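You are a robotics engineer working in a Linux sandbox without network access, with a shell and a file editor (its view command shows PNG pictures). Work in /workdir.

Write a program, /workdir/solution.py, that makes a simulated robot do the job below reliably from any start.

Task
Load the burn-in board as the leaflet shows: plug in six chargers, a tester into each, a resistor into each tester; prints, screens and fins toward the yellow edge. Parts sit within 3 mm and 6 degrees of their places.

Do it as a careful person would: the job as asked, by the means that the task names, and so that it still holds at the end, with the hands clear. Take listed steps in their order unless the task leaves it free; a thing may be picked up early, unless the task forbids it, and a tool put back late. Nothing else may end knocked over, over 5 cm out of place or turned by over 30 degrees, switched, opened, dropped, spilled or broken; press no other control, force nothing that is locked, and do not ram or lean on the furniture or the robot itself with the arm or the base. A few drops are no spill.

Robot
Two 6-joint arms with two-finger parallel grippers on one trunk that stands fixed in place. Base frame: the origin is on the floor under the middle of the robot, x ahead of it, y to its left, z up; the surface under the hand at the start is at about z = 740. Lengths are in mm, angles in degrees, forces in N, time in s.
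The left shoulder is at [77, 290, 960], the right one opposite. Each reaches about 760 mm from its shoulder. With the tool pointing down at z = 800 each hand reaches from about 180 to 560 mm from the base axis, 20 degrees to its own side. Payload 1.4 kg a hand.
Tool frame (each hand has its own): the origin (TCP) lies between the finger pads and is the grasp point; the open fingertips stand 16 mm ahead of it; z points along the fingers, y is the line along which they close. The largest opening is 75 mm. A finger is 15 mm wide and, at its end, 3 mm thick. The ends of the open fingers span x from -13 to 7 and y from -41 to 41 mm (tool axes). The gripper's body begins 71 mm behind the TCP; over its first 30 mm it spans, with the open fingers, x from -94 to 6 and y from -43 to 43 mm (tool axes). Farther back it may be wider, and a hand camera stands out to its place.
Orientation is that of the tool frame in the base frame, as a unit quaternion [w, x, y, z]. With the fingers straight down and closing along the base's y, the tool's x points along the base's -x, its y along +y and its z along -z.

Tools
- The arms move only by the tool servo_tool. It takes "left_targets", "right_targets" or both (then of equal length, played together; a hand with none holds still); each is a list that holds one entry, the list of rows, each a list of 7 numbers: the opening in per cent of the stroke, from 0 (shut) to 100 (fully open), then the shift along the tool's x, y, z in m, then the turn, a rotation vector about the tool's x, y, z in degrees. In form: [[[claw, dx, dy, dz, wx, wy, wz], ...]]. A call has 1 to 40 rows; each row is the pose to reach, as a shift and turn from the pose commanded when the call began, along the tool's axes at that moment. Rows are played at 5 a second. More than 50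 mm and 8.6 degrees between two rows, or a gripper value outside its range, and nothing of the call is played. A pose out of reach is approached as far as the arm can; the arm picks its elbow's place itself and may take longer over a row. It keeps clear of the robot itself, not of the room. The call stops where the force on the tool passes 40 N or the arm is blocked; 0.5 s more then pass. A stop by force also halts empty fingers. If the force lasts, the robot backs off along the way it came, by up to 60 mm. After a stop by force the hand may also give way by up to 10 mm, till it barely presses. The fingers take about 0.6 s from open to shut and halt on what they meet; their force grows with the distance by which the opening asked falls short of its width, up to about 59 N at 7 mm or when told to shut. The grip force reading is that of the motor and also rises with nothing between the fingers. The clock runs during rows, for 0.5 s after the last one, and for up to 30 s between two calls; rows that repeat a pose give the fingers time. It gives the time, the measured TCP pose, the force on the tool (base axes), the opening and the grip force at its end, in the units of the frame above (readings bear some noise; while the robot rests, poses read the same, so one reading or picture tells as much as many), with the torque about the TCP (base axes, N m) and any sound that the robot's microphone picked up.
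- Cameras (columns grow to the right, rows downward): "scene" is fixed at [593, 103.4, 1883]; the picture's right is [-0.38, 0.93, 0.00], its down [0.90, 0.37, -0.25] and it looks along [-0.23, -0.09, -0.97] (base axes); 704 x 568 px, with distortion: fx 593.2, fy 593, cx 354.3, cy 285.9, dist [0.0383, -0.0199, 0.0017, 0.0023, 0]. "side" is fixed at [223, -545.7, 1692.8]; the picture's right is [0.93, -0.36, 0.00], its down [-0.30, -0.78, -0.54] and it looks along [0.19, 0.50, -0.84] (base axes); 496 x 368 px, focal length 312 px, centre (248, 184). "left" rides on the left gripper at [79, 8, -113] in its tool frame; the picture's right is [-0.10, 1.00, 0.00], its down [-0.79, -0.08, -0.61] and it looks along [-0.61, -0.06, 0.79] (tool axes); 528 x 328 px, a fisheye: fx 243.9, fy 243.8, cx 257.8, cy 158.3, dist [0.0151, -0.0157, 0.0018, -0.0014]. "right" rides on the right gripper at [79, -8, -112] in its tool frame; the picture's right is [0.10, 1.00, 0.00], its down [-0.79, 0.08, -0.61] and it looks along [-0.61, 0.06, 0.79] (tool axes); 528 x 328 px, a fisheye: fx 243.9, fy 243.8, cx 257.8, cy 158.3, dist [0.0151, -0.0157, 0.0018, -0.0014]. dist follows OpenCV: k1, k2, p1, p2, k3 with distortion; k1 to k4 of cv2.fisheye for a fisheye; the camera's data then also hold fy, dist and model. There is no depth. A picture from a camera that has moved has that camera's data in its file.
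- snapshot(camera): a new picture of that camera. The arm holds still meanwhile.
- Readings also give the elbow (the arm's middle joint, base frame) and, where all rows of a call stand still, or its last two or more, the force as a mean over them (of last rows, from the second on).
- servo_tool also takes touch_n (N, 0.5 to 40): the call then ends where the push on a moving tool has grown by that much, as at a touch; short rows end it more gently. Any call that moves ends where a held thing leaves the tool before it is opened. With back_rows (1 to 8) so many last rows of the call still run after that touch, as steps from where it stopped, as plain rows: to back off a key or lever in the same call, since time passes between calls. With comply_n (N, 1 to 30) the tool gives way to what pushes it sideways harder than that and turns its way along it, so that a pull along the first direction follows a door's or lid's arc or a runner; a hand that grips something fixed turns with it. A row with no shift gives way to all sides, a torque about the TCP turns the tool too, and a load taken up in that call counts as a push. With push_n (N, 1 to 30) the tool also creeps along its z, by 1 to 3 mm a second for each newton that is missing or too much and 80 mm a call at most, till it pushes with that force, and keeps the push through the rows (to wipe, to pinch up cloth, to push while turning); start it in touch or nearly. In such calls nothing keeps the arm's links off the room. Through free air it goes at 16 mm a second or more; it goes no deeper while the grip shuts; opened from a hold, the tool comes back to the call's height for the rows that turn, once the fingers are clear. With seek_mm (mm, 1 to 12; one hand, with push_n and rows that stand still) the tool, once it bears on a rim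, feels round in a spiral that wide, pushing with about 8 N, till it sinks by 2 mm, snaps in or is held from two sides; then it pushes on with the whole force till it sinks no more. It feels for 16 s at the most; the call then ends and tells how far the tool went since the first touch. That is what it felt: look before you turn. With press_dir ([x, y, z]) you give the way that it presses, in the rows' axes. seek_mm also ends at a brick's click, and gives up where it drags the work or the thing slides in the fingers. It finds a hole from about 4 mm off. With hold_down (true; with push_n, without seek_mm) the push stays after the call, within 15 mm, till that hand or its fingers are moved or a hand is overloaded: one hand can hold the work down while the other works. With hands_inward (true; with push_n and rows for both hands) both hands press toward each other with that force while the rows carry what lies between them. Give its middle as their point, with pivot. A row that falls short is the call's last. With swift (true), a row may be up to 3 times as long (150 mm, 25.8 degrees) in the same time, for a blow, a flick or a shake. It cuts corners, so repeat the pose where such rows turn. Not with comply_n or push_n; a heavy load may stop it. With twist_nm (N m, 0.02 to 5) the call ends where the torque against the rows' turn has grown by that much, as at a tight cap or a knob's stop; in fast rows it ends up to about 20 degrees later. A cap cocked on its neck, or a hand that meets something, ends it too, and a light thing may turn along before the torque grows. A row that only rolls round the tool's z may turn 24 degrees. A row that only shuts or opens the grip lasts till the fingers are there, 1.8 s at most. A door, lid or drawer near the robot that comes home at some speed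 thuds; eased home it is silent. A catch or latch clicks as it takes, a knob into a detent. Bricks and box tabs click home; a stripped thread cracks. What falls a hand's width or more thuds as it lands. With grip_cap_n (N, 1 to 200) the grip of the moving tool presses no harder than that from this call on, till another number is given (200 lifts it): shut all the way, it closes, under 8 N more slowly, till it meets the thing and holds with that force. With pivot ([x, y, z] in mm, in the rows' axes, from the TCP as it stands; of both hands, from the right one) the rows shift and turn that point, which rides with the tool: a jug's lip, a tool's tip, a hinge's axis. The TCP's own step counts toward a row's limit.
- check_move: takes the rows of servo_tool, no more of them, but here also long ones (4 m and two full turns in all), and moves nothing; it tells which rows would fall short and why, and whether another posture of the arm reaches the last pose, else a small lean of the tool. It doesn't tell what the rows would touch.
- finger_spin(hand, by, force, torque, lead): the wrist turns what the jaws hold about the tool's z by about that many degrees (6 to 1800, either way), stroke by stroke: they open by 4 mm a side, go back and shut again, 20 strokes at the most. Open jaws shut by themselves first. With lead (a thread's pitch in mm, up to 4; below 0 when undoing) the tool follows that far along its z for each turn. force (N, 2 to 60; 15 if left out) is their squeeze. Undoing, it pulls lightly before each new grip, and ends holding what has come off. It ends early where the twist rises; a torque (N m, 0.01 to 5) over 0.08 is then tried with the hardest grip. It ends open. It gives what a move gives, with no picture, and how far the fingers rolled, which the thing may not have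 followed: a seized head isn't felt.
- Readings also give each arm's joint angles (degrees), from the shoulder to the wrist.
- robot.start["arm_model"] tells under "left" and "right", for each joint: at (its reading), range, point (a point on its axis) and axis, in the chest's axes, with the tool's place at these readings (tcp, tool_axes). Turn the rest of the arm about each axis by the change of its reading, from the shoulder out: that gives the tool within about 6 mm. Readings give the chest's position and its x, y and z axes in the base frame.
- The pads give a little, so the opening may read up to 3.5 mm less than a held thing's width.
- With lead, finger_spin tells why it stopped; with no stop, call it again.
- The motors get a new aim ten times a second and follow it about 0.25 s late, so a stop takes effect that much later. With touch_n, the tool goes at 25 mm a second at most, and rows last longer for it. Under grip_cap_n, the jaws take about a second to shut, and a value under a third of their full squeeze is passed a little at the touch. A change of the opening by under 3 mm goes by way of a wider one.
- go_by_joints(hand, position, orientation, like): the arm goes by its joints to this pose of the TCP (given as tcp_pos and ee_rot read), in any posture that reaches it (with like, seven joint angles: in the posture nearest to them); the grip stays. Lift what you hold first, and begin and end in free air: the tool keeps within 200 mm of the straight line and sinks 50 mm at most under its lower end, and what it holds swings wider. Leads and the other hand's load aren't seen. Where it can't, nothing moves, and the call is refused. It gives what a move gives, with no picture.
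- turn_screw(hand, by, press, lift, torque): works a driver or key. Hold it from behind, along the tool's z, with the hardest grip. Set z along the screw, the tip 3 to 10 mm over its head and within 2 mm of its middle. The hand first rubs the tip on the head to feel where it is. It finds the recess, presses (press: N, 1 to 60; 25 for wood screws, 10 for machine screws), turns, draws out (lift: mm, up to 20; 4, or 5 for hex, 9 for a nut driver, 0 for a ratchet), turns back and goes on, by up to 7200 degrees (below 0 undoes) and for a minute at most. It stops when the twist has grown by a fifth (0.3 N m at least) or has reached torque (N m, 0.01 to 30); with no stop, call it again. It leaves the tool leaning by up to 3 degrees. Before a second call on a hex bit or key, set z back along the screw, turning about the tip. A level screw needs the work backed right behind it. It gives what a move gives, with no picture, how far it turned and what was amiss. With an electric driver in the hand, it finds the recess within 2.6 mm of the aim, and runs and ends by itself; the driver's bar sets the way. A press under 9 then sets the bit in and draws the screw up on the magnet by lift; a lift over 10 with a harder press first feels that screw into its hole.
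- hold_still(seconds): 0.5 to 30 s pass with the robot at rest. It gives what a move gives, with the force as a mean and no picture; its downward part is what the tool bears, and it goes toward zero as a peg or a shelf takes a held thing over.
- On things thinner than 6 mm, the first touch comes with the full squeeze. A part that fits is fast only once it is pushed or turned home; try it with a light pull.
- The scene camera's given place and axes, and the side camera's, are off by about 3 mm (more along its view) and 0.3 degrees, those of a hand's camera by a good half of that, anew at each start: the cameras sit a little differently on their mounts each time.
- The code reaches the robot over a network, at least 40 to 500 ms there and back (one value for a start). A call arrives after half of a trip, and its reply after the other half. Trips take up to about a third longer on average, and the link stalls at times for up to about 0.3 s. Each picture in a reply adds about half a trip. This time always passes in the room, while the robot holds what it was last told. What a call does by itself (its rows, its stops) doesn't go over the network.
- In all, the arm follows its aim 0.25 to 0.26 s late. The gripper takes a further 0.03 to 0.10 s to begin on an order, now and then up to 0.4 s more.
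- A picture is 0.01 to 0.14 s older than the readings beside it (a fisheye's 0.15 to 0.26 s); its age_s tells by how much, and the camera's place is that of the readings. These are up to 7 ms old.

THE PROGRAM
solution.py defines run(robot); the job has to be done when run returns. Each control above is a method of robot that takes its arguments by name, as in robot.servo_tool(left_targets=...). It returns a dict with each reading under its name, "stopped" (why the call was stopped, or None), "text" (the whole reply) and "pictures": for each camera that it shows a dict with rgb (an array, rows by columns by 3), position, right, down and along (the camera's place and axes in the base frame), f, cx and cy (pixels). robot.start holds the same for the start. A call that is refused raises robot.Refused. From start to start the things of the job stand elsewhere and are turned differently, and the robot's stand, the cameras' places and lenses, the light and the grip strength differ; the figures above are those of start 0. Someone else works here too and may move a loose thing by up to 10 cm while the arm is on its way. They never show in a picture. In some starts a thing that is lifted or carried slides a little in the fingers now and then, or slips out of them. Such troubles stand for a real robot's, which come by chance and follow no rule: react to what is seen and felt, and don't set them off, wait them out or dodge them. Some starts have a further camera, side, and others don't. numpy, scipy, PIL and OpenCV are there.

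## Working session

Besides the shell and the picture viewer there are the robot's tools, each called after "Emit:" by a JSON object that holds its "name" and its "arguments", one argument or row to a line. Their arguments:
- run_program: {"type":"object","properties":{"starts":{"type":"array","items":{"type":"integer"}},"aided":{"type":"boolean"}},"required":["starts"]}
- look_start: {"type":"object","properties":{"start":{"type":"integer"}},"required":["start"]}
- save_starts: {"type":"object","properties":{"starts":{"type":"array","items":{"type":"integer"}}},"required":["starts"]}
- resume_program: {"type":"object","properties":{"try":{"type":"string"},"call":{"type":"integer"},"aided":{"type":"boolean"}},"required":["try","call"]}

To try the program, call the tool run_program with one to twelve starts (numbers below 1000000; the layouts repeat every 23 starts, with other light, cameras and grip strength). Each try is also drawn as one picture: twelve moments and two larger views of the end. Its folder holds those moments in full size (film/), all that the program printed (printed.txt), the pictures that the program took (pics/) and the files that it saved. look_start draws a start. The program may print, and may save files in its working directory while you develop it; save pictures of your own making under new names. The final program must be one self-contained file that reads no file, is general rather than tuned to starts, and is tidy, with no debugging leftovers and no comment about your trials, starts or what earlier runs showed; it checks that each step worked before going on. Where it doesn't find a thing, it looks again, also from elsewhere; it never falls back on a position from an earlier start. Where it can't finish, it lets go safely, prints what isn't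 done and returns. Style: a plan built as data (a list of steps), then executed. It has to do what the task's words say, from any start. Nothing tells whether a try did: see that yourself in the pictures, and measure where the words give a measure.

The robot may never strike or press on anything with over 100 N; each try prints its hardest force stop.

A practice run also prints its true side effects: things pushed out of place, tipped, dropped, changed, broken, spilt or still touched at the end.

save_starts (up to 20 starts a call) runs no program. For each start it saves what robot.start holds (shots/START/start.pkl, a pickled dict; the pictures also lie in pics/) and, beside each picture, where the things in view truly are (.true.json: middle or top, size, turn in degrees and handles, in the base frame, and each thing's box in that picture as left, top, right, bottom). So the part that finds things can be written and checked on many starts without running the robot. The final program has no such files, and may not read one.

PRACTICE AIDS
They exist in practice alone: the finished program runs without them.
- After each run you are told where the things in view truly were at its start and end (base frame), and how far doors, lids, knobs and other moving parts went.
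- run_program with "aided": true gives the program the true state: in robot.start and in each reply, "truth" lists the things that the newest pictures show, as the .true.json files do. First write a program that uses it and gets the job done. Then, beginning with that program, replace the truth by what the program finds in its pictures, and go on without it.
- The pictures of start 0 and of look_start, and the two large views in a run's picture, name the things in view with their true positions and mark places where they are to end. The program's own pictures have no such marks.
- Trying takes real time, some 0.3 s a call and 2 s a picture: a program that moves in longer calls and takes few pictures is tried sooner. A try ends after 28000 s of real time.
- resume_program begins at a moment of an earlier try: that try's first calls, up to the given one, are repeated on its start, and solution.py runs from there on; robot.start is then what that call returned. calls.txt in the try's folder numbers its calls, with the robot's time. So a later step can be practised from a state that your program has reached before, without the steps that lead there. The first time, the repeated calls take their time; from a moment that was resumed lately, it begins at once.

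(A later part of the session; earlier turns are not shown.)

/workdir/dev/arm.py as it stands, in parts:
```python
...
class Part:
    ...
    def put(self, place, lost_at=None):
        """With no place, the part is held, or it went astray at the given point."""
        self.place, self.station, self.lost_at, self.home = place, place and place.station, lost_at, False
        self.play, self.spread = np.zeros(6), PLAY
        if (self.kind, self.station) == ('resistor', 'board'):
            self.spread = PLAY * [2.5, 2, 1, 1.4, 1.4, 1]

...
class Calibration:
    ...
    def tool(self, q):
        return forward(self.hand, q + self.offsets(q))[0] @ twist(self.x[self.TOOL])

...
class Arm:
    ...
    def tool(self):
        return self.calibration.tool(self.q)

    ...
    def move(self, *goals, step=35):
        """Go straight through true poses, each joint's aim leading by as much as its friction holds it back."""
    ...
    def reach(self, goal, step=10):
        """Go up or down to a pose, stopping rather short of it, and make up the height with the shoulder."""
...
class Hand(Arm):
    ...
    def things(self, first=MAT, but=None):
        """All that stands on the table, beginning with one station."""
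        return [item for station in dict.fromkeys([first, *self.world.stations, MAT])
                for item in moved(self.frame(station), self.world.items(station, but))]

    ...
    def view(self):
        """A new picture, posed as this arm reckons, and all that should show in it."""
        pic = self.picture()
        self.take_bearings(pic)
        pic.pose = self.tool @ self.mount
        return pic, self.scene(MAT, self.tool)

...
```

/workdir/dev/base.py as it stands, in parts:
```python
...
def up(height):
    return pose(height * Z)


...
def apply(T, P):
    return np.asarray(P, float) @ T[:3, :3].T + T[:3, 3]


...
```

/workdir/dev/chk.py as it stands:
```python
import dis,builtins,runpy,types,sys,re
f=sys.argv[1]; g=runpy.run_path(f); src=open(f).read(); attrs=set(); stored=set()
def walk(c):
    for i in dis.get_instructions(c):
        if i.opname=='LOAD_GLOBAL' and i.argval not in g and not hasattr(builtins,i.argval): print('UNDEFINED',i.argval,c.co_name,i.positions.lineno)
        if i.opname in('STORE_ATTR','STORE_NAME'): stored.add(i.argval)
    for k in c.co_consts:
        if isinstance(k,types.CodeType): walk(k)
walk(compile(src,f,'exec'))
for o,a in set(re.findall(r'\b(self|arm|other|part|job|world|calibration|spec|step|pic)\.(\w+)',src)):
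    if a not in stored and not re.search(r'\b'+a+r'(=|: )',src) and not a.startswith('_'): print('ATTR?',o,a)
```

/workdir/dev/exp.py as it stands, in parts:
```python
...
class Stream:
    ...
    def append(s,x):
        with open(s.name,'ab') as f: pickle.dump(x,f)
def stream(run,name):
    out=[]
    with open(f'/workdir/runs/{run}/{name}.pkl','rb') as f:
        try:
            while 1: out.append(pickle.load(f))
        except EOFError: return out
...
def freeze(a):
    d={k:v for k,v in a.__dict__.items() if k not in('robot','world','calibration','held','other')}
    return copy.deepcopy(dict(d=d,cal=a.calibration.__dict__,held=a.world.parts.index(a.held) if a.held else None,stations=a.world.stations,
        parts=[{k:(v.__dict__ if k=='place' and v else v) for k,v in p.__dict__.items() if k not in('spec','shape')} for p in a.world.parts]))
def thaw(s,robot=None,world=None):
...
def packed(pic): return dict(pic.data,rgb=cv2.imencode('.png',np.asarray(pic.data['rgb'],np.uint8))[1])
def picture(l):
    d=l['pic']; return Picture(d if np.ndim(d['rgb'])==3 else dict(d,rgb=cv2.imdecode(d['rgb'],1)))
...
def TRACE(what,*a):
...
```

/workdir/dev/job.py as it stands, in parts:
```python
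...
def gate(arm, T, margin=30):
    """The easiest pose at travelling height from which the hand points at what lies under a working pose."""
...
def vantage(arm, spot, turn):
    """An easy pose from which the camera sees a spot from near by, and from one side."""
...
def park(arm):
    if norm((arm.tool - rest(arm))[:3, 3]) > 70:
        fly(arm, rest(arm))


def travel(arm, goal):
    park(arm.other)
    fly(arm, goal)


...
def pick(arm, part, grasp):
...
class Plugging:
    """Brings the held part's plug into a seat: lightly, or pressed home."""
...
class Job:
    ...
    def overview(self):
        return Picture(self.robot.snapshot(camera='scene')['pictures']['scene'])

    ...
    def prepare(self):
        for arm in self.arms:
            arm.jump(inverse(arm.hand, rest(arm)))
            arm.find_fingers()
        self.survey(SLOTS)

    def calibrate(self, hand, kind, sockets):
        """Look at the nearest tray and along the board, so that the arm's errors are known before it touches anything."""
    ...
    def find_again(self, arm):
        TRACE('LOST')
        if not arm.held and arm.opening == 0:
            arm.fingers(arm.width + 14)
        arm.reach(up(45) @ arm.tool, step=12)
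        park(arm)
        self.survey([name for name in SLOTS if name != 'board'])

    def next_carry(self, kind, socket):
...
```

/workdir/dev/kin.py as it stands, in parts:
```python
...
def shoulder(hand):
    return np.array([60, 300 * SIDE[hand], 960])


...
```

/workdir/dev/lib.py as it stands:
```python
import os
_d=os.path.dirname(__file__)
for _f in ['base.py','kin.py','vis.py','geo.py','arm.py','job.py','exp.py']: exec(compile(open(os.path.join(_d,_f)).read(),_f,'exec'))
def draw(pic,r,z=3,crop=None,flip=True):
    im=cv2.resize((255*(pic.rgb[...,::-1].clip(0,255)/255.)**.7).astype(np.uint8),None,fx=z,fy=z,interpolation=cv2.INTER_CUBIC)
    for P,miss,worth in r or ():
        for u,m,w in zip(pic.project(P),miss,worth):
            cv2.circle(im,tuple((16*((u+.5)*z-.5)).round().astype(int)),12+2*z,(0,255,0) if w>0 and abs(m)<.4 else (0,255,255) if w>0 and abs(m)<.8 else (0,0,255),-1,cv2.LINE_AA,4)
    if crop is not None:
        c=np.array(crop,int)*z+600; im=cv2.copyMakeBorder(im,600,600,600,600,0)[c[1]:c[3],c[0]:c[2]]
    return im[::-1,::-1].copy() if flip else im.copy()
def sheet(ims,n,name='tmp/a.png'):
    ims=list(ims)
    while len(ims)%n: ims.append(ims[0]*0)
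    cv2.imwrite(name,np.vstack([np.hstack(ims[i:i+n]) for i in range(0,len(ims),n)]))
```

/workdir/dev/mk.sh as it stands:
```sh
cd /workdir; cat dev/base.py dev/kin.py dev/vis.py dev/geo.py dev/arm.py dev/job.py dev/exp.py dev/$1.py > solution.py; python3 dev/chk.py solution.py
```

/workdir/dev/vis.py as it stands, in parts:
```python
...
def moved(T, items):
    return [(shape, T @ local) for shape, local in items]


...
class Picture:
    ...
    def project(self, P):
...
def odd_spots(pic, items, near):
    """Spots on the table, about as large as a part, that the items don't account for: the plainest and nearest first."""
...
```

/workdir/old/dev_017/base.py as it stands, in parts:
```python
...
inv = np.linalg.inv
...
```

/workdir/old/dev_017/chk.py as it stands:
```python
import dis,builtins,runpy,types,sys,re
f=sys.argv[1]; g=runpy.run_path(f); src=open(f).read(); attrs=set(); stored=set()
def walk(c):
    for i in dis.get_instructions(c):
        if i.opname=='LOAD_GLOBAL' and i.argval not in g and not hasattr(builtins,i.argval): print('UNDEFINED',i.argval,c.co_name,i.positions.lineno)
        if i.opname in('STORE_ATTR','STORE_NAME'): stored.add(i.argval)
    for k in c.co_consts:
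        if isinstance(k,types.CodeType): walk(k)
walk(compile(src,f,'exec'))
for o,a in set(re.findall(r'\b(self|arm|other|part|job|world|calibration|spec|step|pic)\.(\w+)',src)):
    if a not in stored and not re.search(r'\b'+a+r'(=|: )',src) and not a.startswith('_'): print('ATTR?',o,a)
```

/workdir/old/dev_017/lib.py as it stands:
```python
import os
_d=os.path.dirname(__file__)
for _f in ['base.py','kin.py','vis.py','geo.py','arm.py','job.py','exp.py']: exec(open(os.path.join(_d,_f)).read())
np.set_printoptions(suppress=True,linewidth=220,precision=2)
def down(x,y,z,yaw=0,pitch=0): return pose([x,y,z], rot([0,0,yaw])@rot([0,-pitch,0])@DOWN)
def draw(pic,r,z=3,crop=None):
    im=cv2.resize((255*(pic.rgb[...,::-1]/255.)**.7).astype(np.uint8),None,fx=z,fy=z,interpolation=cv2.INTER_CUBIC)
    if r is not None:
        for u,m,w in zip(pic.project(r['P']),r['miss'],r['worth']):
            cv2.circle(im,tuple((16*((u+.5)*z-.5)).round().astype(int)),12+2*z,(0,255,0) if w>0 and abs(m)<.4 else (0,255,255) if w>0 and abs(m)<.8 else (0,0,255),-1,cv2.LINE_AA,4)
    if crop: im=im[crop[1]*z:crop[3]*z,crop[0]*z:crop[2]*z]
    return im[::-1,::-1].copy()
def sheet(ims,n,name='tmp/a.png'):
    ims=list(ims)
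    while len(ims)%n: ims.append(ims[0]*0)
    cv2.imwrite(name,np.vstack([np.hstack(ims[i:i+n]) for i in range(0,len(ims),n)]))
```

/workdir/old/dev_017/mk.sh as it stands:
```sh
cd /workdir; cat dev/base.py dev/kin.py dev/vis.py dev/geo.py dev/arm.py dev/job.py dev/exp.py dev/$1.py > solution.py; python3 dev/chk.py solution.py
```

```bash
cd /workdir && for r in 018_start1 018_start4; do grep -E "^(DROPPED|spot|TRUE|TROUBLE|STOP|surprise|LOST|route)" runs/$r/printed.txt | grep -v "(test)" | cut -c1-130; done; cat > dev/w1.py <<'E'
from lib import *
import sys,glob
ims=[]
for run in sys.argv[1:]:
  for r in stream(run,'views'):
    if not r['new']: continue
    for v in r['views'][:2]:
        a=thaw(v['state']); pic=picture(v); u=pic.project(apply(inv(a.tool@a.mount),r['new'][0]['centre'])).astype(int)
        ims.append(draw(pic,None,2,np.r_[u-60,u+60],False))
sheet(ims,6)
E
python3 dev/w1.py 018_start1 018_start4
```

```text
route 0.11 left z [ 0.59  0.   -0.81] y [0. 1. 0.] chargers 0 -> board 1 
DROPPED left [360.02 357.34 846.55]
spot [380. 360. 760.] 0.46
spot [224. 392. 760.] 0.16
spot [460. 444. 760.] 0.13
TRUE [([364.0, 359.0, 780.0], -51.0, 0)]
spot [376. 364. 760.] 0.53
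spot [424. 400. 760.] 0.26
spot [464. 348. 760.] 0.22
route 0.02 right z [ 0.54  0.   -0.84] y [0. 1. 0.] testers 5 -> board 5 
DROPPED right [ 502.77 -213.38  888.04]
spot [ 540. -260.  760.] 0.36
spot [ 560. -200.  760.] 0.2
spot [ 560. -136.  760.] 0.18
TRUE [([469.0, -79.0, 771.0], -98.0, 0), ([462.0, -128.0, 771.0], -98.0, 0), ([455.0, -178.0, 771.0], -98.0, 0)]
spot [ 544. -260.  760.] 0.48
spot [ 564. -200.  760.] 0.14
spot [ 564. -132.  760.] 0.12
route 0.11 right z [ 0.67  0.   -0.74] y [0. 1. 0.] resistors 0 -> board 4 
DROPPED right [ 560.07 -165.59  925.44]
spot [ 516. -204.  760.] 0.34
spot [ 540. -260.  760.] 0.28
spot [ 560. -136.  760.] 0.2
TRUE [([504.0, -198.0, 766.0], -104.0, 0), ([440.0, -372.0, 771.0], -119.0, 0), ([413.0, -420.0, 771.0], -119.0, 0), ([518.0, -353
spot [ 532. -192.  760.] 0.45
spot [ 548. -256.  760.] 0.37
spot [ 564. -132.  760.] 0.15
route 0.08 left z [ 0.63  0.   -0.78] y [0. 1. 0.] chargers 1 -> board 1 
DROPPED left [528.52  74.18 904.89]
spot [520. 216. 760.] 0.33
spot [560.  72. 760.] 0.23
spot [560.   8. 760.] 0.18
TRUE [([504.0, 215.0, 753.0], 120.0, 90)]
spot [548.  76. 760.] 0.19
spot [536. 220. 760.] 0.19
spot [548. 140. 760.] 0.13
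route 0.11 right z [ 0.67  0.   -0.74] y [0. 1. 0.] resistors 1 -> board 4 
DROPPED right [ 613.7  -129.21  940.98]
spot [540. -96. 760.] 0.37
spot [ 520. -204.  760.] 0.22
spot [ 540. -264.  760.] 0.19
TRUE [([523.0, -101.0, 753.0], 177.0, 90), ([413.0, -420.0, 771.0], -119.0, 0), ([518.0, -353.0, 771.0], -119.0, 0), ([491.0, -400
spot [ 544. -100.  760.] 0.48
spot [ 568. -200.  760.] 0.15
spot [ 800. -140.  760.] 0.08
route 0.01 left z [ 0.5   0.   -0.87] y [0. 1. 0.] testers 0 -> board 0 
DROPPED left [587.33 151.64 874.11]
spot [524. 220. 760.] 0.44
spot [560. 140. 760.] 0.19
spot [560.  76. 760.] 0.19
TRUE [([477.0, 144.0, 766.0], -88.0, 180)]
spot [704. 188. 760.] 0.22
spot [528. -80. 760.] 0.14
spot [544. 148. 760.] 0.13
route 0.11 left z [ 0.63  0.   -0.78] y [0. 1. 0.] chargers 0 -> board 1 
DROPPED left [607.18 379.35 840.68]
spot [616. 384. 760.] 0.6
spot [656. 324. 760.] 0.17
spot [564. 304. 760.] 0.15
TRUE [([614.0, 374.0, 780.0], -127.0, 0)]
spot [624. 376. 760.] 0.42
spot [684. 392. 760.] 0.35
spot [584. 328. 760.] 0.31
route 0.09 right z [ 0.67  0.   -0.74] y [0. 1. 0.] testers 2 -> board 2 
DROPPED right [469.34 -21.36 889.34]
spot [348.   8. 760.] 0.29
spot [588. 144. 760.] 0.12
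spot [564.  -8. 760.] 0.1
TRUE [([343.0, 8.0, 747.0], -101.0, 90)]
spot [476.  20. 760.] 0.2
spot [360.   4. 760.] 0.15
spot [544. -44. 760.] 0.14
route 0.07 right z [ 0.63  0.   -0.78] y [0. 1. 0.] resistors 2 -> board 4 
DROPPED right [ 366.94 -423.87  848.28]
spot [ 388. -428.  760.] 0.43
spot [ 304. -548.  760.] 0.16
spot [ 396. -320.  760.] 0.14
TRUE [([390.0, -423.0, 771.0], -96.0, 0)]
spot [ 408. -428.  760.] 0.52
spot [ 468. -376.  760.] 0.09
spot [ 548. -252.  760.] 0.06
route 0.09 left z [ 0.63  0.   -0.78] y [0. 1. 0.] chargers 1 -> board 1 
DROPPED left [509.97 346.61 898.33]
spot [528. 352. 760.] 0.63
spot [616. 384. 760.] 0.37
spot [656. 320. 760.] 0.11
TRUE [([540.0, 341.0, 761.0], -127.0, 104)]
spot [528. 352. 760.] 0.57
spot [536. 268. 760.] 0.34
spot [624. 376. 760.] 0.25
route 0.05 right z [ 0.63  0.   -0.78] y [0. 1. 0.] resistors 0 -> board 4 
DROPPED right [ 382.58 -312.95  857.38]
spot [ 428. -316.  760.] 0.54
spot [ 388. -428.  760.] 0.28
spot [ 588. -300.  760.] 0.1
TRUE [([425.0, -316.0, 761.0], -95.0, 92)]
spot [ 436. -316.  760.] 0.46
spot [ 408. -432.  760.] 0.33
spot [340.  -8. 760.] 0.12
route 0.02 right z [ 0.54  0.   -0.84] y [0. 1. 0.] testers 3 -> board 3 
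DROPPED right [409.93 -60.08 883.21]
spot [348.   8. 760.] 0.36
spot [ 432. -312.  760.] 0.16
spot [588. 144. 760.] 0.08
TRUE [([450.0, -60.0, 780.0], -96.0, 0)]
spot [464. -52. 760.] 0.43
spot [344.   0. 760.] 0.41
spot [544.  28. 760.] 0.09
```

View /workdir/tmp/a.png

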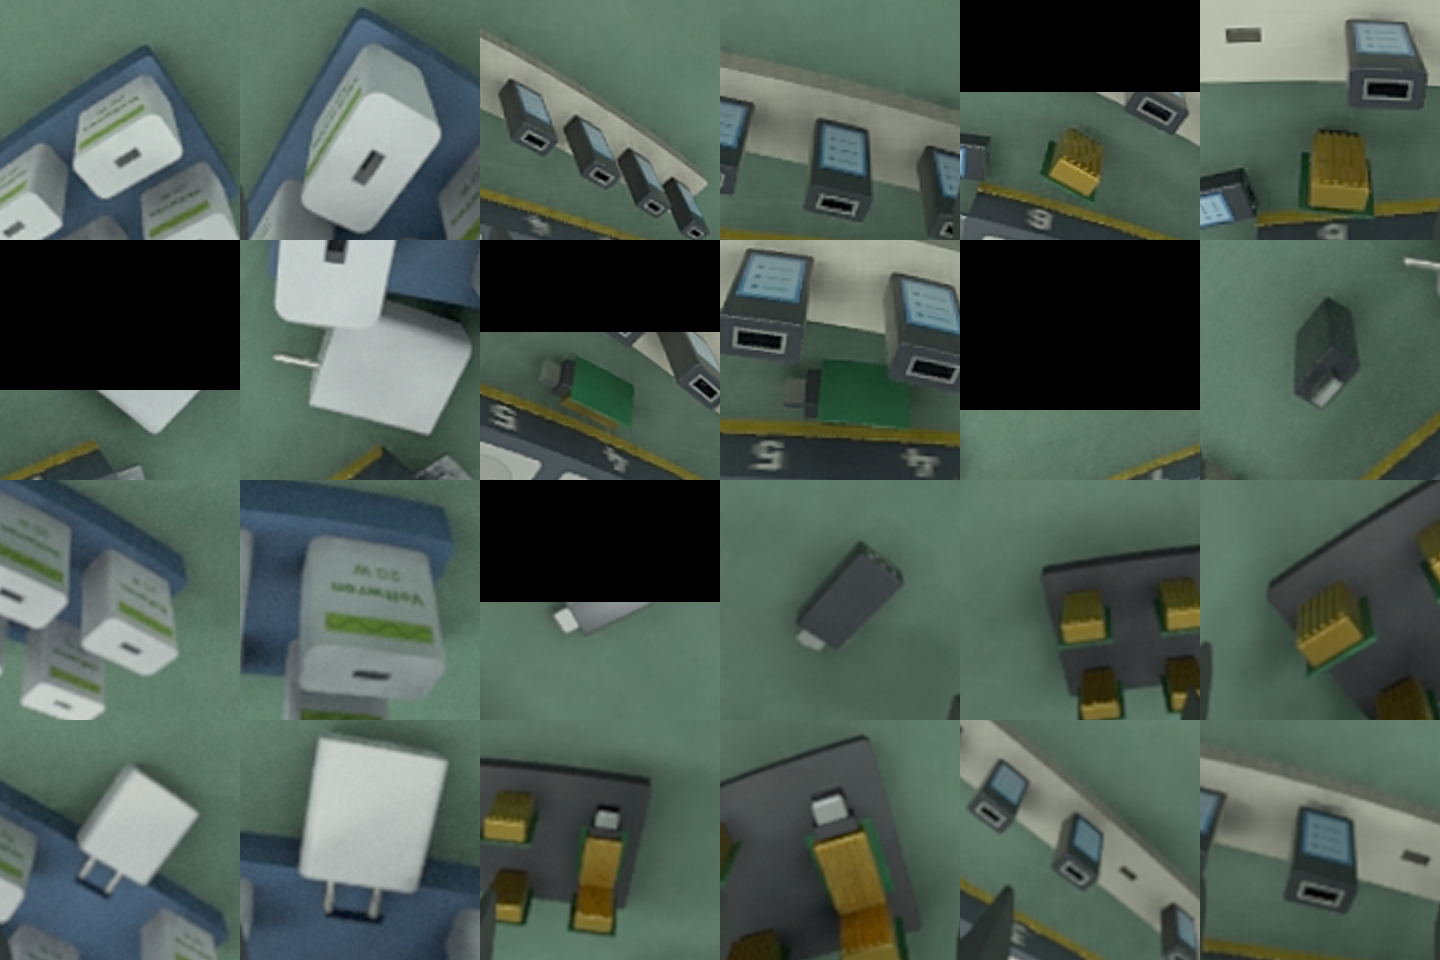

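```bash
cd /workdir && cat > dev/d1.py <<'E'
def main(robot):
    job=Job(robot); job.prepare(); things=lambda: robot.truth['things'] if isinstance(robot.truth,dict) else robot.truth
    known=np.array([t['centre'] for t in things()])
    job.calibrate('right','resistor',(5,3)); job.calibrate('left','charger',(0,2))
    rng=np.random.default_rng(int(abs(robot.start['left_tcp_pos'][0])*10))
    for kind,socket in [('charger',1),('tester',int(rng.integers(6))),('resistor',4),('charger',1),('resistor',4),('tester',int(rng.integers(6))),('charger',2)]:
      try:
        c=job.next_carry(kind,socket); TRACE('route',c); arm=c.arm
        DEV['drop']=int(rng.integers(7,21))
        try:
            pick(arm,c.part,c.grasp); Plugging(arm,c.place,False).run()
        except Dropped:
            c.part.put(None,apply(arm.tool@arm.load,c.part.middle)); arm.held=None; arm.opening=DEV['open']*.75; TRACE('dropped',job,arm)
        else: DEV['rows']=None; break
        arm.reach(up(30)@arm.tool); arm.opening=75
        park(arm); pic=job.overview()
        items=[i for s,T in job.world.stations.items() for i in moved(inv(pic.pose)@T,job.world.items(s))]
        spots=[s for s in odd_spots(pic,items,c.part.lost_at) if all(norm(s-g)>30 for g in DEV.setdefault('gone',[]))]
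        rec=dict(kind=kind,part=job.world.parts.index(c.part),scene=packed(pic),truth=things(),lost_at=c.part.lost_at,views=[],state=freeze(arm))
        rec['new']=new=[t for t in things() if kind in t['name'] and norm(known-t['centre'],axis=1).min()>4]
        known=np.array([t['centre'] for t in things()])
        print('TRUE',[(t['centre'],t['yaw'],t['tilt']) for t in new])
        if new: spots=[s for s in spots if norm((s-new[0]['centre'])[:2])<35] or [np.r_[new[0]['centre'][:2],760]]
        if not spots: continue
        rec['spot']=spot=spots[0]; DEV['gone'].append(spot)
        arm=min(job.arms,key=lambda a:norm(spot-shoulder(a.hand))); arm.opening=75
        travel(arm,gate(arm,vantage(arm,spot,-25)))
        for turn in (-25,25):
            arm.move(vantage(arm,spot,turn))
            v=arm.view(); rec['views'].append(dict(pic=packed(v[0]),state=freeze(arm),n=robot.n))
        VIEWS.append(rec)
      except Trouble as t:
        print('TROUBLE',repr(t)); DEV['rows']=None
        if arm.held: break
        for p in t.args:
            if isinstance(p,Part): p.put(None)
        job.find_again(arm)
    print('ALL DONE')
E
sh dev/mk.sh d1
```

```text
(no output)
```

Emit:
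{"name": "run_program", "arguments": {
  "starts": [0,3,6,9,12,16,18,22],
  "aided": true
}}

```text
start 0: the program ran to its end; ended at 367 s after 203 calls; force stops 0; side effects: none; picture: runs/019_start0/film.png
truly, at the start (base frame, mm): new charger middle [476.0, 425.0, 780.0], turned -105.0 degrees; usb tester middle [507.0, 49.0, 771.0], turned -92.0 degrees; load resistor middle [415.0, -290.0, 771.0], turned -78.0 degrees; new charger middle [458.0, 359.0, 780.0], turned -105.0 degrees; usb tester middle [505.0, -1.0, 771.0], turned -92.0 degrees; load resistor middle [427.0, -343.0, 771.0], turned -78.0 degrees; new charger middle [441.0, 293.0, 780.0], turned -105.0 degrees; usb tester middle [504.0, -51.0, 771.0], turned -92.0 degrees; load resistor middle [439.0, -397.0, 771.0], turned -78.0 degrees; new charger middle [536.0, 409.0, 780.0], turned -105.0 degrees; usb tester middle [502.0, -101.0, 771.0], turned -92.0 degrees; load resistor middle [471.0, -277.0, 771.0], turned -78.0 degrees; new charger middle [518.0, 343.0, 780.0], turned -105.0 degrees; usb tester middle [500.0, -151.0, 771.0], turned -92.0 degrees; load resistor middle [483.0, -331.0, 771.0], turned -78.0 degrees; new charger middle [501.0, 277.0, 780.0], turned -105.0 degrees
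truly, at the end (base frame, mm): new charger middle [637.0, 262.0, 753.0], turned -104.0 degrees; usb tester middle [506.0, 49.0, 771.0], turned -92.0 degrees; load resistor middle [342.0, -303.0, 747.0], turned -77.0 degrees; new charger middle [439.0, 100.0, 753.0], turned 61.0 degrees; usb tester middle [440.0, -26.0, 752.0], turned -37.0 degrees; load resistor middle [329.0, -369.0, 747.0], turned -76.0 degrees; new charger middle [387.0, 311.0, 753.0], turned -106.0 degrees; usb tester middle [503.0, -51.0, 771.0], turned -92.0 degrees; load resistor middle [438.0, -397.0, 771.0], turned -77.0 degrees; new charger middle [536.0, 409.0, 780.0], turned -105.0 degrees; usb tester middle [501.0, -101.0, 771.0], turned -92.0 degrees; load resistor middle [471.0, -277.0, 771.0], turned -78.0 degrees; new charger middle [518.0, 343.0, 780.0], turned -105.0 degrees; usb tester middle [430.0, -149.0, 747.0], turned -79.0 degrees; load resistor middle [483.0, -331.0, 771.0], turned -78.0 degrees; new charger middle [501.0, 277.0, 780.0], turned -105.0 degrees

start 3: the program ran to its end; ended at 334 s after 201 calls; force stops 0; side effects: none; picture: runs/019_start3/film.png
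truly, at the start (base frame, mm): new charger middle [422.0, 371.0, 780.0], turned -88.0 degrees; usb tester middle [459.0, 78.0, 771.0], turned -82.0 degrees; load resistor middle [637.0, -309.0, 771.0], turned -105.0 degrees; new charger middle [424.0, 303.0, 780.0], turned -88.0 degrees; usb tester middle [466.0, 28.0, 771.0], turned -82.0 degrees; load resistor middle [623.0, -362.0, 771.0], turned -105.0 degrees; new charger middle [426.0, 235.0, 780.0], turned -88.0 degrees; usb tester middle [473.0, -21.0, 771.0], turned -82.0 degrees; load resistor middle [609.0, -416.0, 771.0], turned -105.0 degrees; new charger middle [484.0, 373.0, 780.0], turned -88.0 degrees; usb tester middle [480.0, -71.0, 771.0], turned -82.0 degrees; load resistor middle [693.0, -324.0, 771.0], turned -105.0 degrees; new charger middle [486.0, 305.0, 780.0], turned -88.0 degrees; usb tester middle [487.0, -120.0, 771.0], turned -82.0 degrees; load resistor middle [679.0, -377.0, 771.0], turned -105.0 degrees; new charger middle [488.0, 237.0, 780.0], turned -88.0 degrees
truly, at the end (base frame, mm): new charger middle [382.0, 369.0, 761.0], turned -88.0 degrees; usb tester middle [459.0, 78.0, 771.0], turned -82.0 degrees; load resistor middle [564.0, -115.0, 783.0], turned -158.0 degrees; new charger middle [356.0, 183.0, 753.0], turned 91.0 degrees; usb tester middle [466.0, 28.0, 771.0], turned -82.0 degrees; load resistor middle [594.0, -121.0, 803.0], turned -89.0 degrees; new charger middle [346.0, 253.0, 753.0], turned -88.0 degrees; usb tester middle [472.0, -21.0, 771.0], turned -82.0 degrees; load resistor middle [609.0, -416.0, 771.0], turned -104.0 degrees; new charger middle [484.0, 373.0, 780.0], turned -88.0 degrees; usb tester middle [394.0, -73.0, 747.0], turned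 -94.0 degrees; load resistor middle [693.0, -324.0, 771.0], turned -105.0 degrees; new charger middle [486.0, 305.0, 780.0], turned -88.0 degrees; usb tester middle [486.0, -120.0, 771.0], turned -82.0 degrees; load resistor middle [679.0, -377.0, 771.0], turned -104.0 degrees; new charger middle [488.0, 237.0, 780.0], turned -88.0 degrees

start 6: the program ran to its end; ended at 393 s after 205 calls; force stops 0; side effects: none; picture: runs/019_start6/film.png
truly, at the start (base frame, mm): new charger middle [530.0, 395.0, 780.0], turned -61.0 degrees; usb tester middle [460.0, 60.0, 771.0], turned -80.0 degrees; load resistor middle [396.0, -258.0, 771.0], turned -97.0 degrees; new charger middle [563.0, 336.0, 780.0], turned -61.0 degrees; usb tester middle [468.0, 11.0, 771.0], turned -80.0 degrees; load resistor middle [389.0, -312.0, 771.0], turned -97.0 degrees; new charger middle [596.0, 276.0, 780.0], turned -61.0 degrees; usb tester middle [477.0, -39.0, 771.0], turned -80.0 degrees; load resistor middle [381.0, -367.0, 771.0], turned -97.0 degrees; new charger middle [584.0, 425.0, 780.0], turned -61.0 degrees; usb tester middle [486.0, -88.0, 771.0], turned -80.0 degrees; load resistor middle [453.0, -265.0, 771.0], turned -97.0 degrees; new charger middle [617.0, 366.0, 780.0], turned -61.0 degrees; usb tester middle [494.0, -137.0, 771.0], turned -80.0 degrees; load resistor middle [446.0, -320.0, 771.0], turned -97.0 degrees; new charger middle [650.0, 307.0, 780.0], turned -61.0 degrees
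truly, at the end (base frame, mm): new charger middle [474.0, 118.0, 758.0], turned -15.0 degrees; usb tester middle [460.0, 59.0, 771.0], turned -79.0 degrees; load resistor middle [377.0, -156.0, 747.0], turned 95.0 degrees; new charger middle [452.0, 333.0, 753.0], turned 62.0 degrees; usb tester middle [468.0, 11.0, 771.0], turned -80.0 degrees; load resistor middle [473.0, -228.0, 753.0], turned -83.0 degrees; new charger middle [616.0, 288.0, 786.0], turned -61.0 degrees; usb tester middle [477.0, -39.0, 771.0], turned -80.0 degrees; load resistor middle [381.0, -367.0, 771.0], turned -97.0 degrees; new charger middle [584.0, 425.0, 780.0], turned -61.0 degrees; usb tester middle [485.0, -88.0, 771.0], turned -80.0 degrees; load resistor middle [453.0, -265.0, 771.0], turned -97.0 degrees; new charger middle [617.0, 366.0, 780.0], turned -61.0 degrees; usb tester middle [493.0, -137.0, 771.0], turned -80.0 degrees; load resistor middle [446.0, -320.0, 771.0], turned -97.0 degrees; new charger middle [654.0, 309.0, 782.0], turned -61.0 degrees

start 9: the program ran to its end; ended at 327 s after 177 calls; force stops 0; side effects: none; picture: runs/019_start9/film.png
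truly, at the start (base frame, mm): new charger middle [445.0, 388.0, 780.0], turned -117.0 degrees; usb tester middle [495.0, 59.0, 771.0], turned -88.0 degrees; load resistor middle [416.0, -283.0, 771.0], turned -83.0 degrees; new charger middle [414.0, 328.0, 780.0], turned -117.0 degrees; usb tester middle [497.0, 9.0, 771.0], turned -88.0 degrees; load resistor middle [423.0, -337.0, 771.0], turned -83.0 degrees; new charger middle [383.0, 268.0, 780.0], turned -117.0 degrees; usb tester middle [498.0, -41.0, 771.0], turned -88.0 degrees; load resistor middle [430.0, -392.0, 771.0], turned -83.0 degrees; new charger middle [500.0, 360.0, 780.0], turned -117.0 degrees; usb tester middle [500.0, -91.0, 771.0], turned -88.0 degrees; load resistor middle [474.0, -276.0, 771.0], turned -83.0 degrees; new charger middle [469.0, 300.0, 780.0], turned -117.0 degrees; usb tester middle [501.0, -141.0, 771.0], turned -88.0 degrees; load resistor middle [481.0, -330.0, 771.0], turned -83.0 degrees; new charger middle [438.0, 239.0, 780.0], turned -117.0 degrees
truly, at the end (base frame, mm): new charger middle [465.0, 379.0, 790.0], turned -116.0 degrees; usb tester middle [495.0, 59.0, 771.0], turned -88.0 degrees; load resistor middle [473.0, -239.0, 753.0], turned -86.0 degrees; new charger middle [321.0, 340.0, 753.0], turned -126.0 degrees; usb tester middle [523.0, 2.0, 764.0], turned 180.0 degrees; load resistor middle [388.0, -339.0, 754.0], turned -80.0 degrees; new charger middle [383.0, 267.0, 780.0], turned -118.0 degrees; usb tester middle [498.0, -41.0, 771.0], turned -88.0 degrees; load resistor middle [430.0, -392.0, 771.0], turned -83.0 degrees; new charger middle [504.0, 358.0, 782.0], turned -117.0 degrees; usb tester middle [499.0, -91.0, 771.0], turned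 -88.0 degrees; load resistor middle [474.0, -276.0, 771.0], turned -83.0 degrees; new charger middle [469.0, 300.0, 780.0], turned -117.0 degrees; usb tester middle [509.0, -140.0, 780.0], turned -89.0 degrees; load resistor middle [481.0, -330.0, 771.0], turned -83.0 degrees; new charger middle [438.0, 239.0, 780.0], turned -117.0 degrees

start 12: the program ran to its end; ended at 373 s after 182 calls; force stops 0; side effects: none; picture: runs/019_start12/film.png
truly, at the start (base frame, mm): new charger middle [605.0, 412.0, 780.0], turned -87.0 degrees; usb tester middle [502.0, 170.0, 771.0], turned -100.0 degrees; load resistor middle [473.0, -286.0, 771.0], turned -115.0 degrees; new charger middle [608.0, 344.0, 780.0], turned -87.0 degrees; usb tester middle [493.0, 121.0, 771.0], turned -100.0 degrees; load resistor middle [450.0, -336.0, 771.0], turned -115.0 degrees; new charger middle [611.0, 276.0, 780.0], turned -87.0 degrees; usb tester middle [485.0, 71.0, 771.0], turned -100.0 degrees; load resistor middle [427.0, -386.0, 771.0], turned -115.0 degrees; new charger middle [667.0, 415.0, 780.0], turned -87.0 degrees; usb tester middle [477.0, 22.0, 771.0], turned -100.0 degrees; load resistor middle [526.0, -310.0, 771.0], turned -115.0 degrees; new charger middle [670.0, 347.0, 780.0], turned -87.0 degrees; usb tester middle [468.0, -27.0, 771.0], turned -100.0 degrees; load resistor middle [503.0, -360.0, 771.0], turned -115.0 degrees; new charger middle [673.0, 279.0, 780.0], turned -87.0 degrees
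truly, at the end (base frame, mm): new charger middle [510.0, 224.0, 767.0], turned -100.0 degrees; usb tester middle [499.0, 156.0, 775.0], turned -102.0 degrees; load resistor middle [446.0, -261.0, 754.0], turned -151.0 degrees; new charger middle [607.0, 344.0, 780.0], turned -87.0 degrees; usb tester middle [493.0, 120.0, 771.0], turned -100.0 degrees; load resistor middle [450.0, -336.0, 771.0], turned -115.0 degrees; new charger middle [528.0, 60.0, 768.0], turned -90.0 degrees; usb tester middle [485.0, 71.0, 771.0], turned -100.0 degrees; load resistor middle [401.0, -353.0, 753.0], turned -111.0 degrees; new charger middle [666.0, 415.0, 780.0], turned -87.0 degrees; usb tester middle [477.0, 22.0, 771.0], turned -100.0 degrees; load resistor middle [525.0, -310.0, 771.0], turned -115.0 degrees; new charger middle [670.0, 347.0, 780.0], turned -87.0 degrees; usb tester middle [510.0, -105.0, 747.0], turned -109.0 degrees; load resistor middle [503.0, -360.0, 771.0], turned -115.0 degrees; new charger middle [673.0, 279.0, 780.0], turned -87.0 degrees

start 16: the program ran to its end; ended at 317 s after 194 calls; force stops 0; side effects: none; picture: runs/019_start16/film.png
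truly, at the start (base frame, mm): new charger middle [398.0, 365.0, 780.0], turned -62.0 degrees; usb tester middle [504.0, 124.0, 771.0], turned -92.0 degrees; load resistor middle [368.0, -335.0, 771.0], turned -69.0 degrees; new charger middle [430.0, 305.0, 780.0], turned -62.0 degrees; usb tester middle [502.0, 74.0, 771.0], turned -92.0 degrees; load resistor middle [388.0, -387.0, 771.0], turned -69.0 degrees; new charger middle [462.0, 245.0, 780.0], turned -62.0 degrees; usb tester middle [500.0, 24.0, 771.0], turned -92.0 degrees; load resistor middle [408.0, -438.0, 771.0], turned -69.0 degrees; new charger middle [453.0, 394.0, 780.0], turned -62.0 degrees; usb tester middle [498.0, -26.0, 771.0], turned -92.0 degrees; load resistor middle [422.0, -314.0, 771.0], turned -69.0 degrees; new charger middle [485.0, 334.0, 780.0], turned -62.0 degrees; usb tester middle [496.0, -76.0, 771.0], turned -92.0 degrees; load resistor middle [442.0, -366.0, 771.0], turned -69.0 degrees; new charger middle [517.0, 274.0, 780.0], turned -62.0 degrees
truly, at the end (base frame, mm): new charger middle [398.0, 364.0, 780.0], turned -64.0 degrees; usb tester middle [449.0, 127.0, 766.0], turned -93.0 degrees; load resistor middle [368.0, -335.0, 771.0], turned -69.0 degrees; new charger middle [103.0, 147.0, 59.0], turned 13.0 degrees; usb tester middle [501.0, 74.0, 771.0], turned -92.0 degrees; load resistor middle [387.0, -409.0, 761.0], turned -105.0 degrees; new charger middle [457.0, 189.0, 760.0], turned 171.0 degrees; usb tester middle [500.0, 24.0, 771.0], turned -92.0 degrees; load resistor middle [479.0, -317.0, 747.0], turned -74.0 degrees; new charger middle [453.0, 394.0, 780.0], turned -62.0 degrees; usb tester middle [439.0, -19.0, 766.0], turned -91.0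 degrees; load resistor middle [422.0, -314.0, 771.0], turned -69.0 degrees; new charger middle [485.0, 334.0, 780.0], turned -62.0 degrees; usb tester middle [496.0, -76.0, 771.0], turned -92.0 degrees; load resistor middle [442.0, -366.0, 771.0], turned -69.0 degrees; new charger middle [517.0, 274.0, 780.0], turned -62.0 degrees

start 18: the program ran to its end; ended at 335 s after 190 calls; force stops 0; side effects: none; picture: runs/019_start18/film.png
truly, at the start (base frame, mm): new charger middle [507.0, 365.0, 780.0], turned -74.0 degrees; usb tester middle [516.0, 42.0, 771.0], turned -91.0 degrees; load resistor middle [490.0, -283.0, 771.0], turned -104.0 degrees; new charger middle [526.0, 299.0, 780.0], turned -74.0 degrees; usb tester middle [515.0, -8.0, 771.0], turned -91.0 degrees; load resistor middle [477.0, -337.0, 771.0], turned -104.0 degrees; new charger middle [544.0, 234.0, 780.0], turned -74.0 degrees; usb tester middle [515.0, -58.0, 771.0], turned -91.0 degrees; load resistor middle [463.0, -390.0, 771.0], turned -104.0 degrees; new charger middle [566.0, 382.0, 780.0], turned -74.0 degrees; usb tester middle [514.0, -108.0, 771.0], turned -91.0 degrees; load resistor middle [547.0, -298.0, 771.0], turned -104.0 degrees; new charger middle [585.0, 317.0, 780.0], turned -74.0 degrees; usb tester middle [513.0, -158.0, 771.0], turned -91.0 degrees; load resistor middle [533.0, -351.0, 771.0], turned -104.0 degrees; new charger middle [604.0, 251.0, 780.0], turned -74.0 degrees
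truly, at the end (base frame, mm): new charger middle [482.0, 254.0, 762.0], turned -46.0 degrees; usb tester middle [515.0, 42.0, 771.0], turned -91.0 degrees; load resistor middle [529.0, -189.0, 763.0], turned -119.0 degrees; new charger middle [489.0, 170.0, 753.0], turned -114.0 degrees; usb tester middle [594.0, 76.0, 802.0], turned -90.0 degrees; load resistor middle [477.0, -337.0, 771.0], turned -104.0 degrees; new charger middle [428.0, 318.0, 775.0], turned 119.0 degrees; usb tester middle [514.0, -58.0, 771.0], turned -91.0 degrees; load resistor middle [417.0, -374.0, 747.0], turned -111.0 degrees; new charger middle [566.0, 382.0, 780.0], turned -74.0 degrees; usb tester middle [513.0, -108.0, 771.0], turned -91.0 degrees; load resistor middle [546.0, -298.0, 771.0], turned -104.0 degrees; new charger middle [585.0, 316.0, 780.0], turned -74.0 degrees; usb tester middle [512.0, -152.0, 774.0], turned -89.0 degrees; load resistor middle [533.0, -351.0, 771.0], turned -104.0 degrees; new charger middle [604.0, 251.0, 780.0], turned -74.0 degrees

start 22: the program ran to its end; ended at 364 s after 207 calls; force stops 0; side effects: none; picture: runs/019_start22/film.png
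truly, at the start (base frame, mm): new charger middle [415.0, 371.0, 780.0], turned -125.0 degrees; usb tester middle [479.0, 74.0, 771.0], turned -93.0 degrees; load resistor middle [620.0, -299.0, 771.0], turned -125.0 degrees; new charger middle [375.0, 315.0, 780.0], turned -125.0 degrees; usb tester middle [477.0, 24.0, 771.0], turned -93.0 degrees; load resistor middle [588.0, -344.0, 771.0], turned -125.0 degrees; new charger middle [336.0, 260.0, 780.0], turned -125.0 degrees; usb tester middle [474.0, -26.0, 771.0], turned -93.0 degrees; load resistor middle [557.0, -389.0, 771.0], turned -125.0 degrees; new charger middle [465.0, 335.0, 780.0], turned -125.0 degrees; usb tester middle [472.0, -76.0, 771.0], turned -93.0 degrees; load resistor middle [667.0, -333.0, 771.0], turned -125.0 degrees; new charger middle [426.0, 279.0, 780.0], turned -125.0 degrees; usb tester middle [469.0, -126.0, 771.0], turned -93.0 degrees; load resistor middle [636.0, -378.0, 771.0], turned -125.0 degrees; new charger middle [386.0, 224.0, 780.0], turned -125.0 degrees
truly, at the end (base frame, mm): new charger middle [411.0, 355.0, 777.0], turned -134.0 degrees; usb tester middle [479.0, 73.0, 771.0], turned -93.0 degrees; load resistor middle [617.0, -38.0, 783.0], turned 5.0 degrees; new charger middle [385.0, 305.0, 777.0], turned -125.0 degrees; usb tester middle [476.0, 23.0, 771.0], turned -93.0 degrees; load resistor middle [588.0, -344.0, 771.0], turned -125.0 degrees; new charger middle [353.0, 246.0, 786.0], turned -125.0 degrees; usb tester middle [473.0, -26.0, 771.0], turned -93.0 degrees; load resistor middle [475.0, -333.0, 747.0], turned -124.0 degrees; new charger middle [465.0, 335.0, 780.0], turned -126.0 degrees; usb tester middle [468.0, -79.0, 781.0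], turned -93.0 degrees; load resistor middle [667.0, -332.0, 771.0], turned -125.0 degrees; new charger middle [426.0, 279.0, 780.0], turned -125.0 degrees; usb tester middle [468.0, -126.0, 771.0], turned -93.0 degrees; load resistor middle [635.0, -377.0, 771.0], turned -125.0 degrees; new charger middle [390.0, 222.0, 782.0], turned -125.0 degrees
```

```bash
cd /workdir && cat > dev/w1.py <<'E'
from lib import *
import sys,glob
ims=[]
for k,(run,r) in enumerate((d[5:],r) for d in sorted(glob.glob('runs/019_start*')) for r in stream(d[5:],'views')):
    c=r['new'][0]['centre'] if r['new'] else r['spot']
    v=r['views'][0]; a=thaw(v['state']); pic=picture(v); u=pic.project(apply(inv(a.tool@a.mount),c)).astype(int)
    im=cv2.resize(draw(pic,None,2,np.r_[u-55,u+55]),(165,165),interpolation=cv2.INTER_AREA); cv2.putText(im,str(k),(3,14),0,.5,(255,255,255)); ims.append(im)
sheet(ims,9)
E
python3 dev/w1.py; grep -hE "^(TROUBLE|STOP|surprise)" runs/019*/printed.txt | grep -v "(test)" | cut -c1-150
```

```text
TROUBLE Lost(<<run_path>.Part object at 0x7f4a45df3020>)
STOP , approached as far as the arm can: row 17 (row 17: the arm would meet the robot's body; short by 7.0 mm and 2.0 degrees)
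STOP , approached as far as the arm can: row 2 (row 2: the arm would meet the robot's body; short by 15.0 mm and 4.0 degrees)
TROUBLE Trouble('the left arm is held up on its way')
TROUBLE Lost(<<run_path>.Part object at 0x7f6ebeb8fd40>)
TROUBLE Lost(<<run_path>.Part object at 0x7f898eb089d0>)
```

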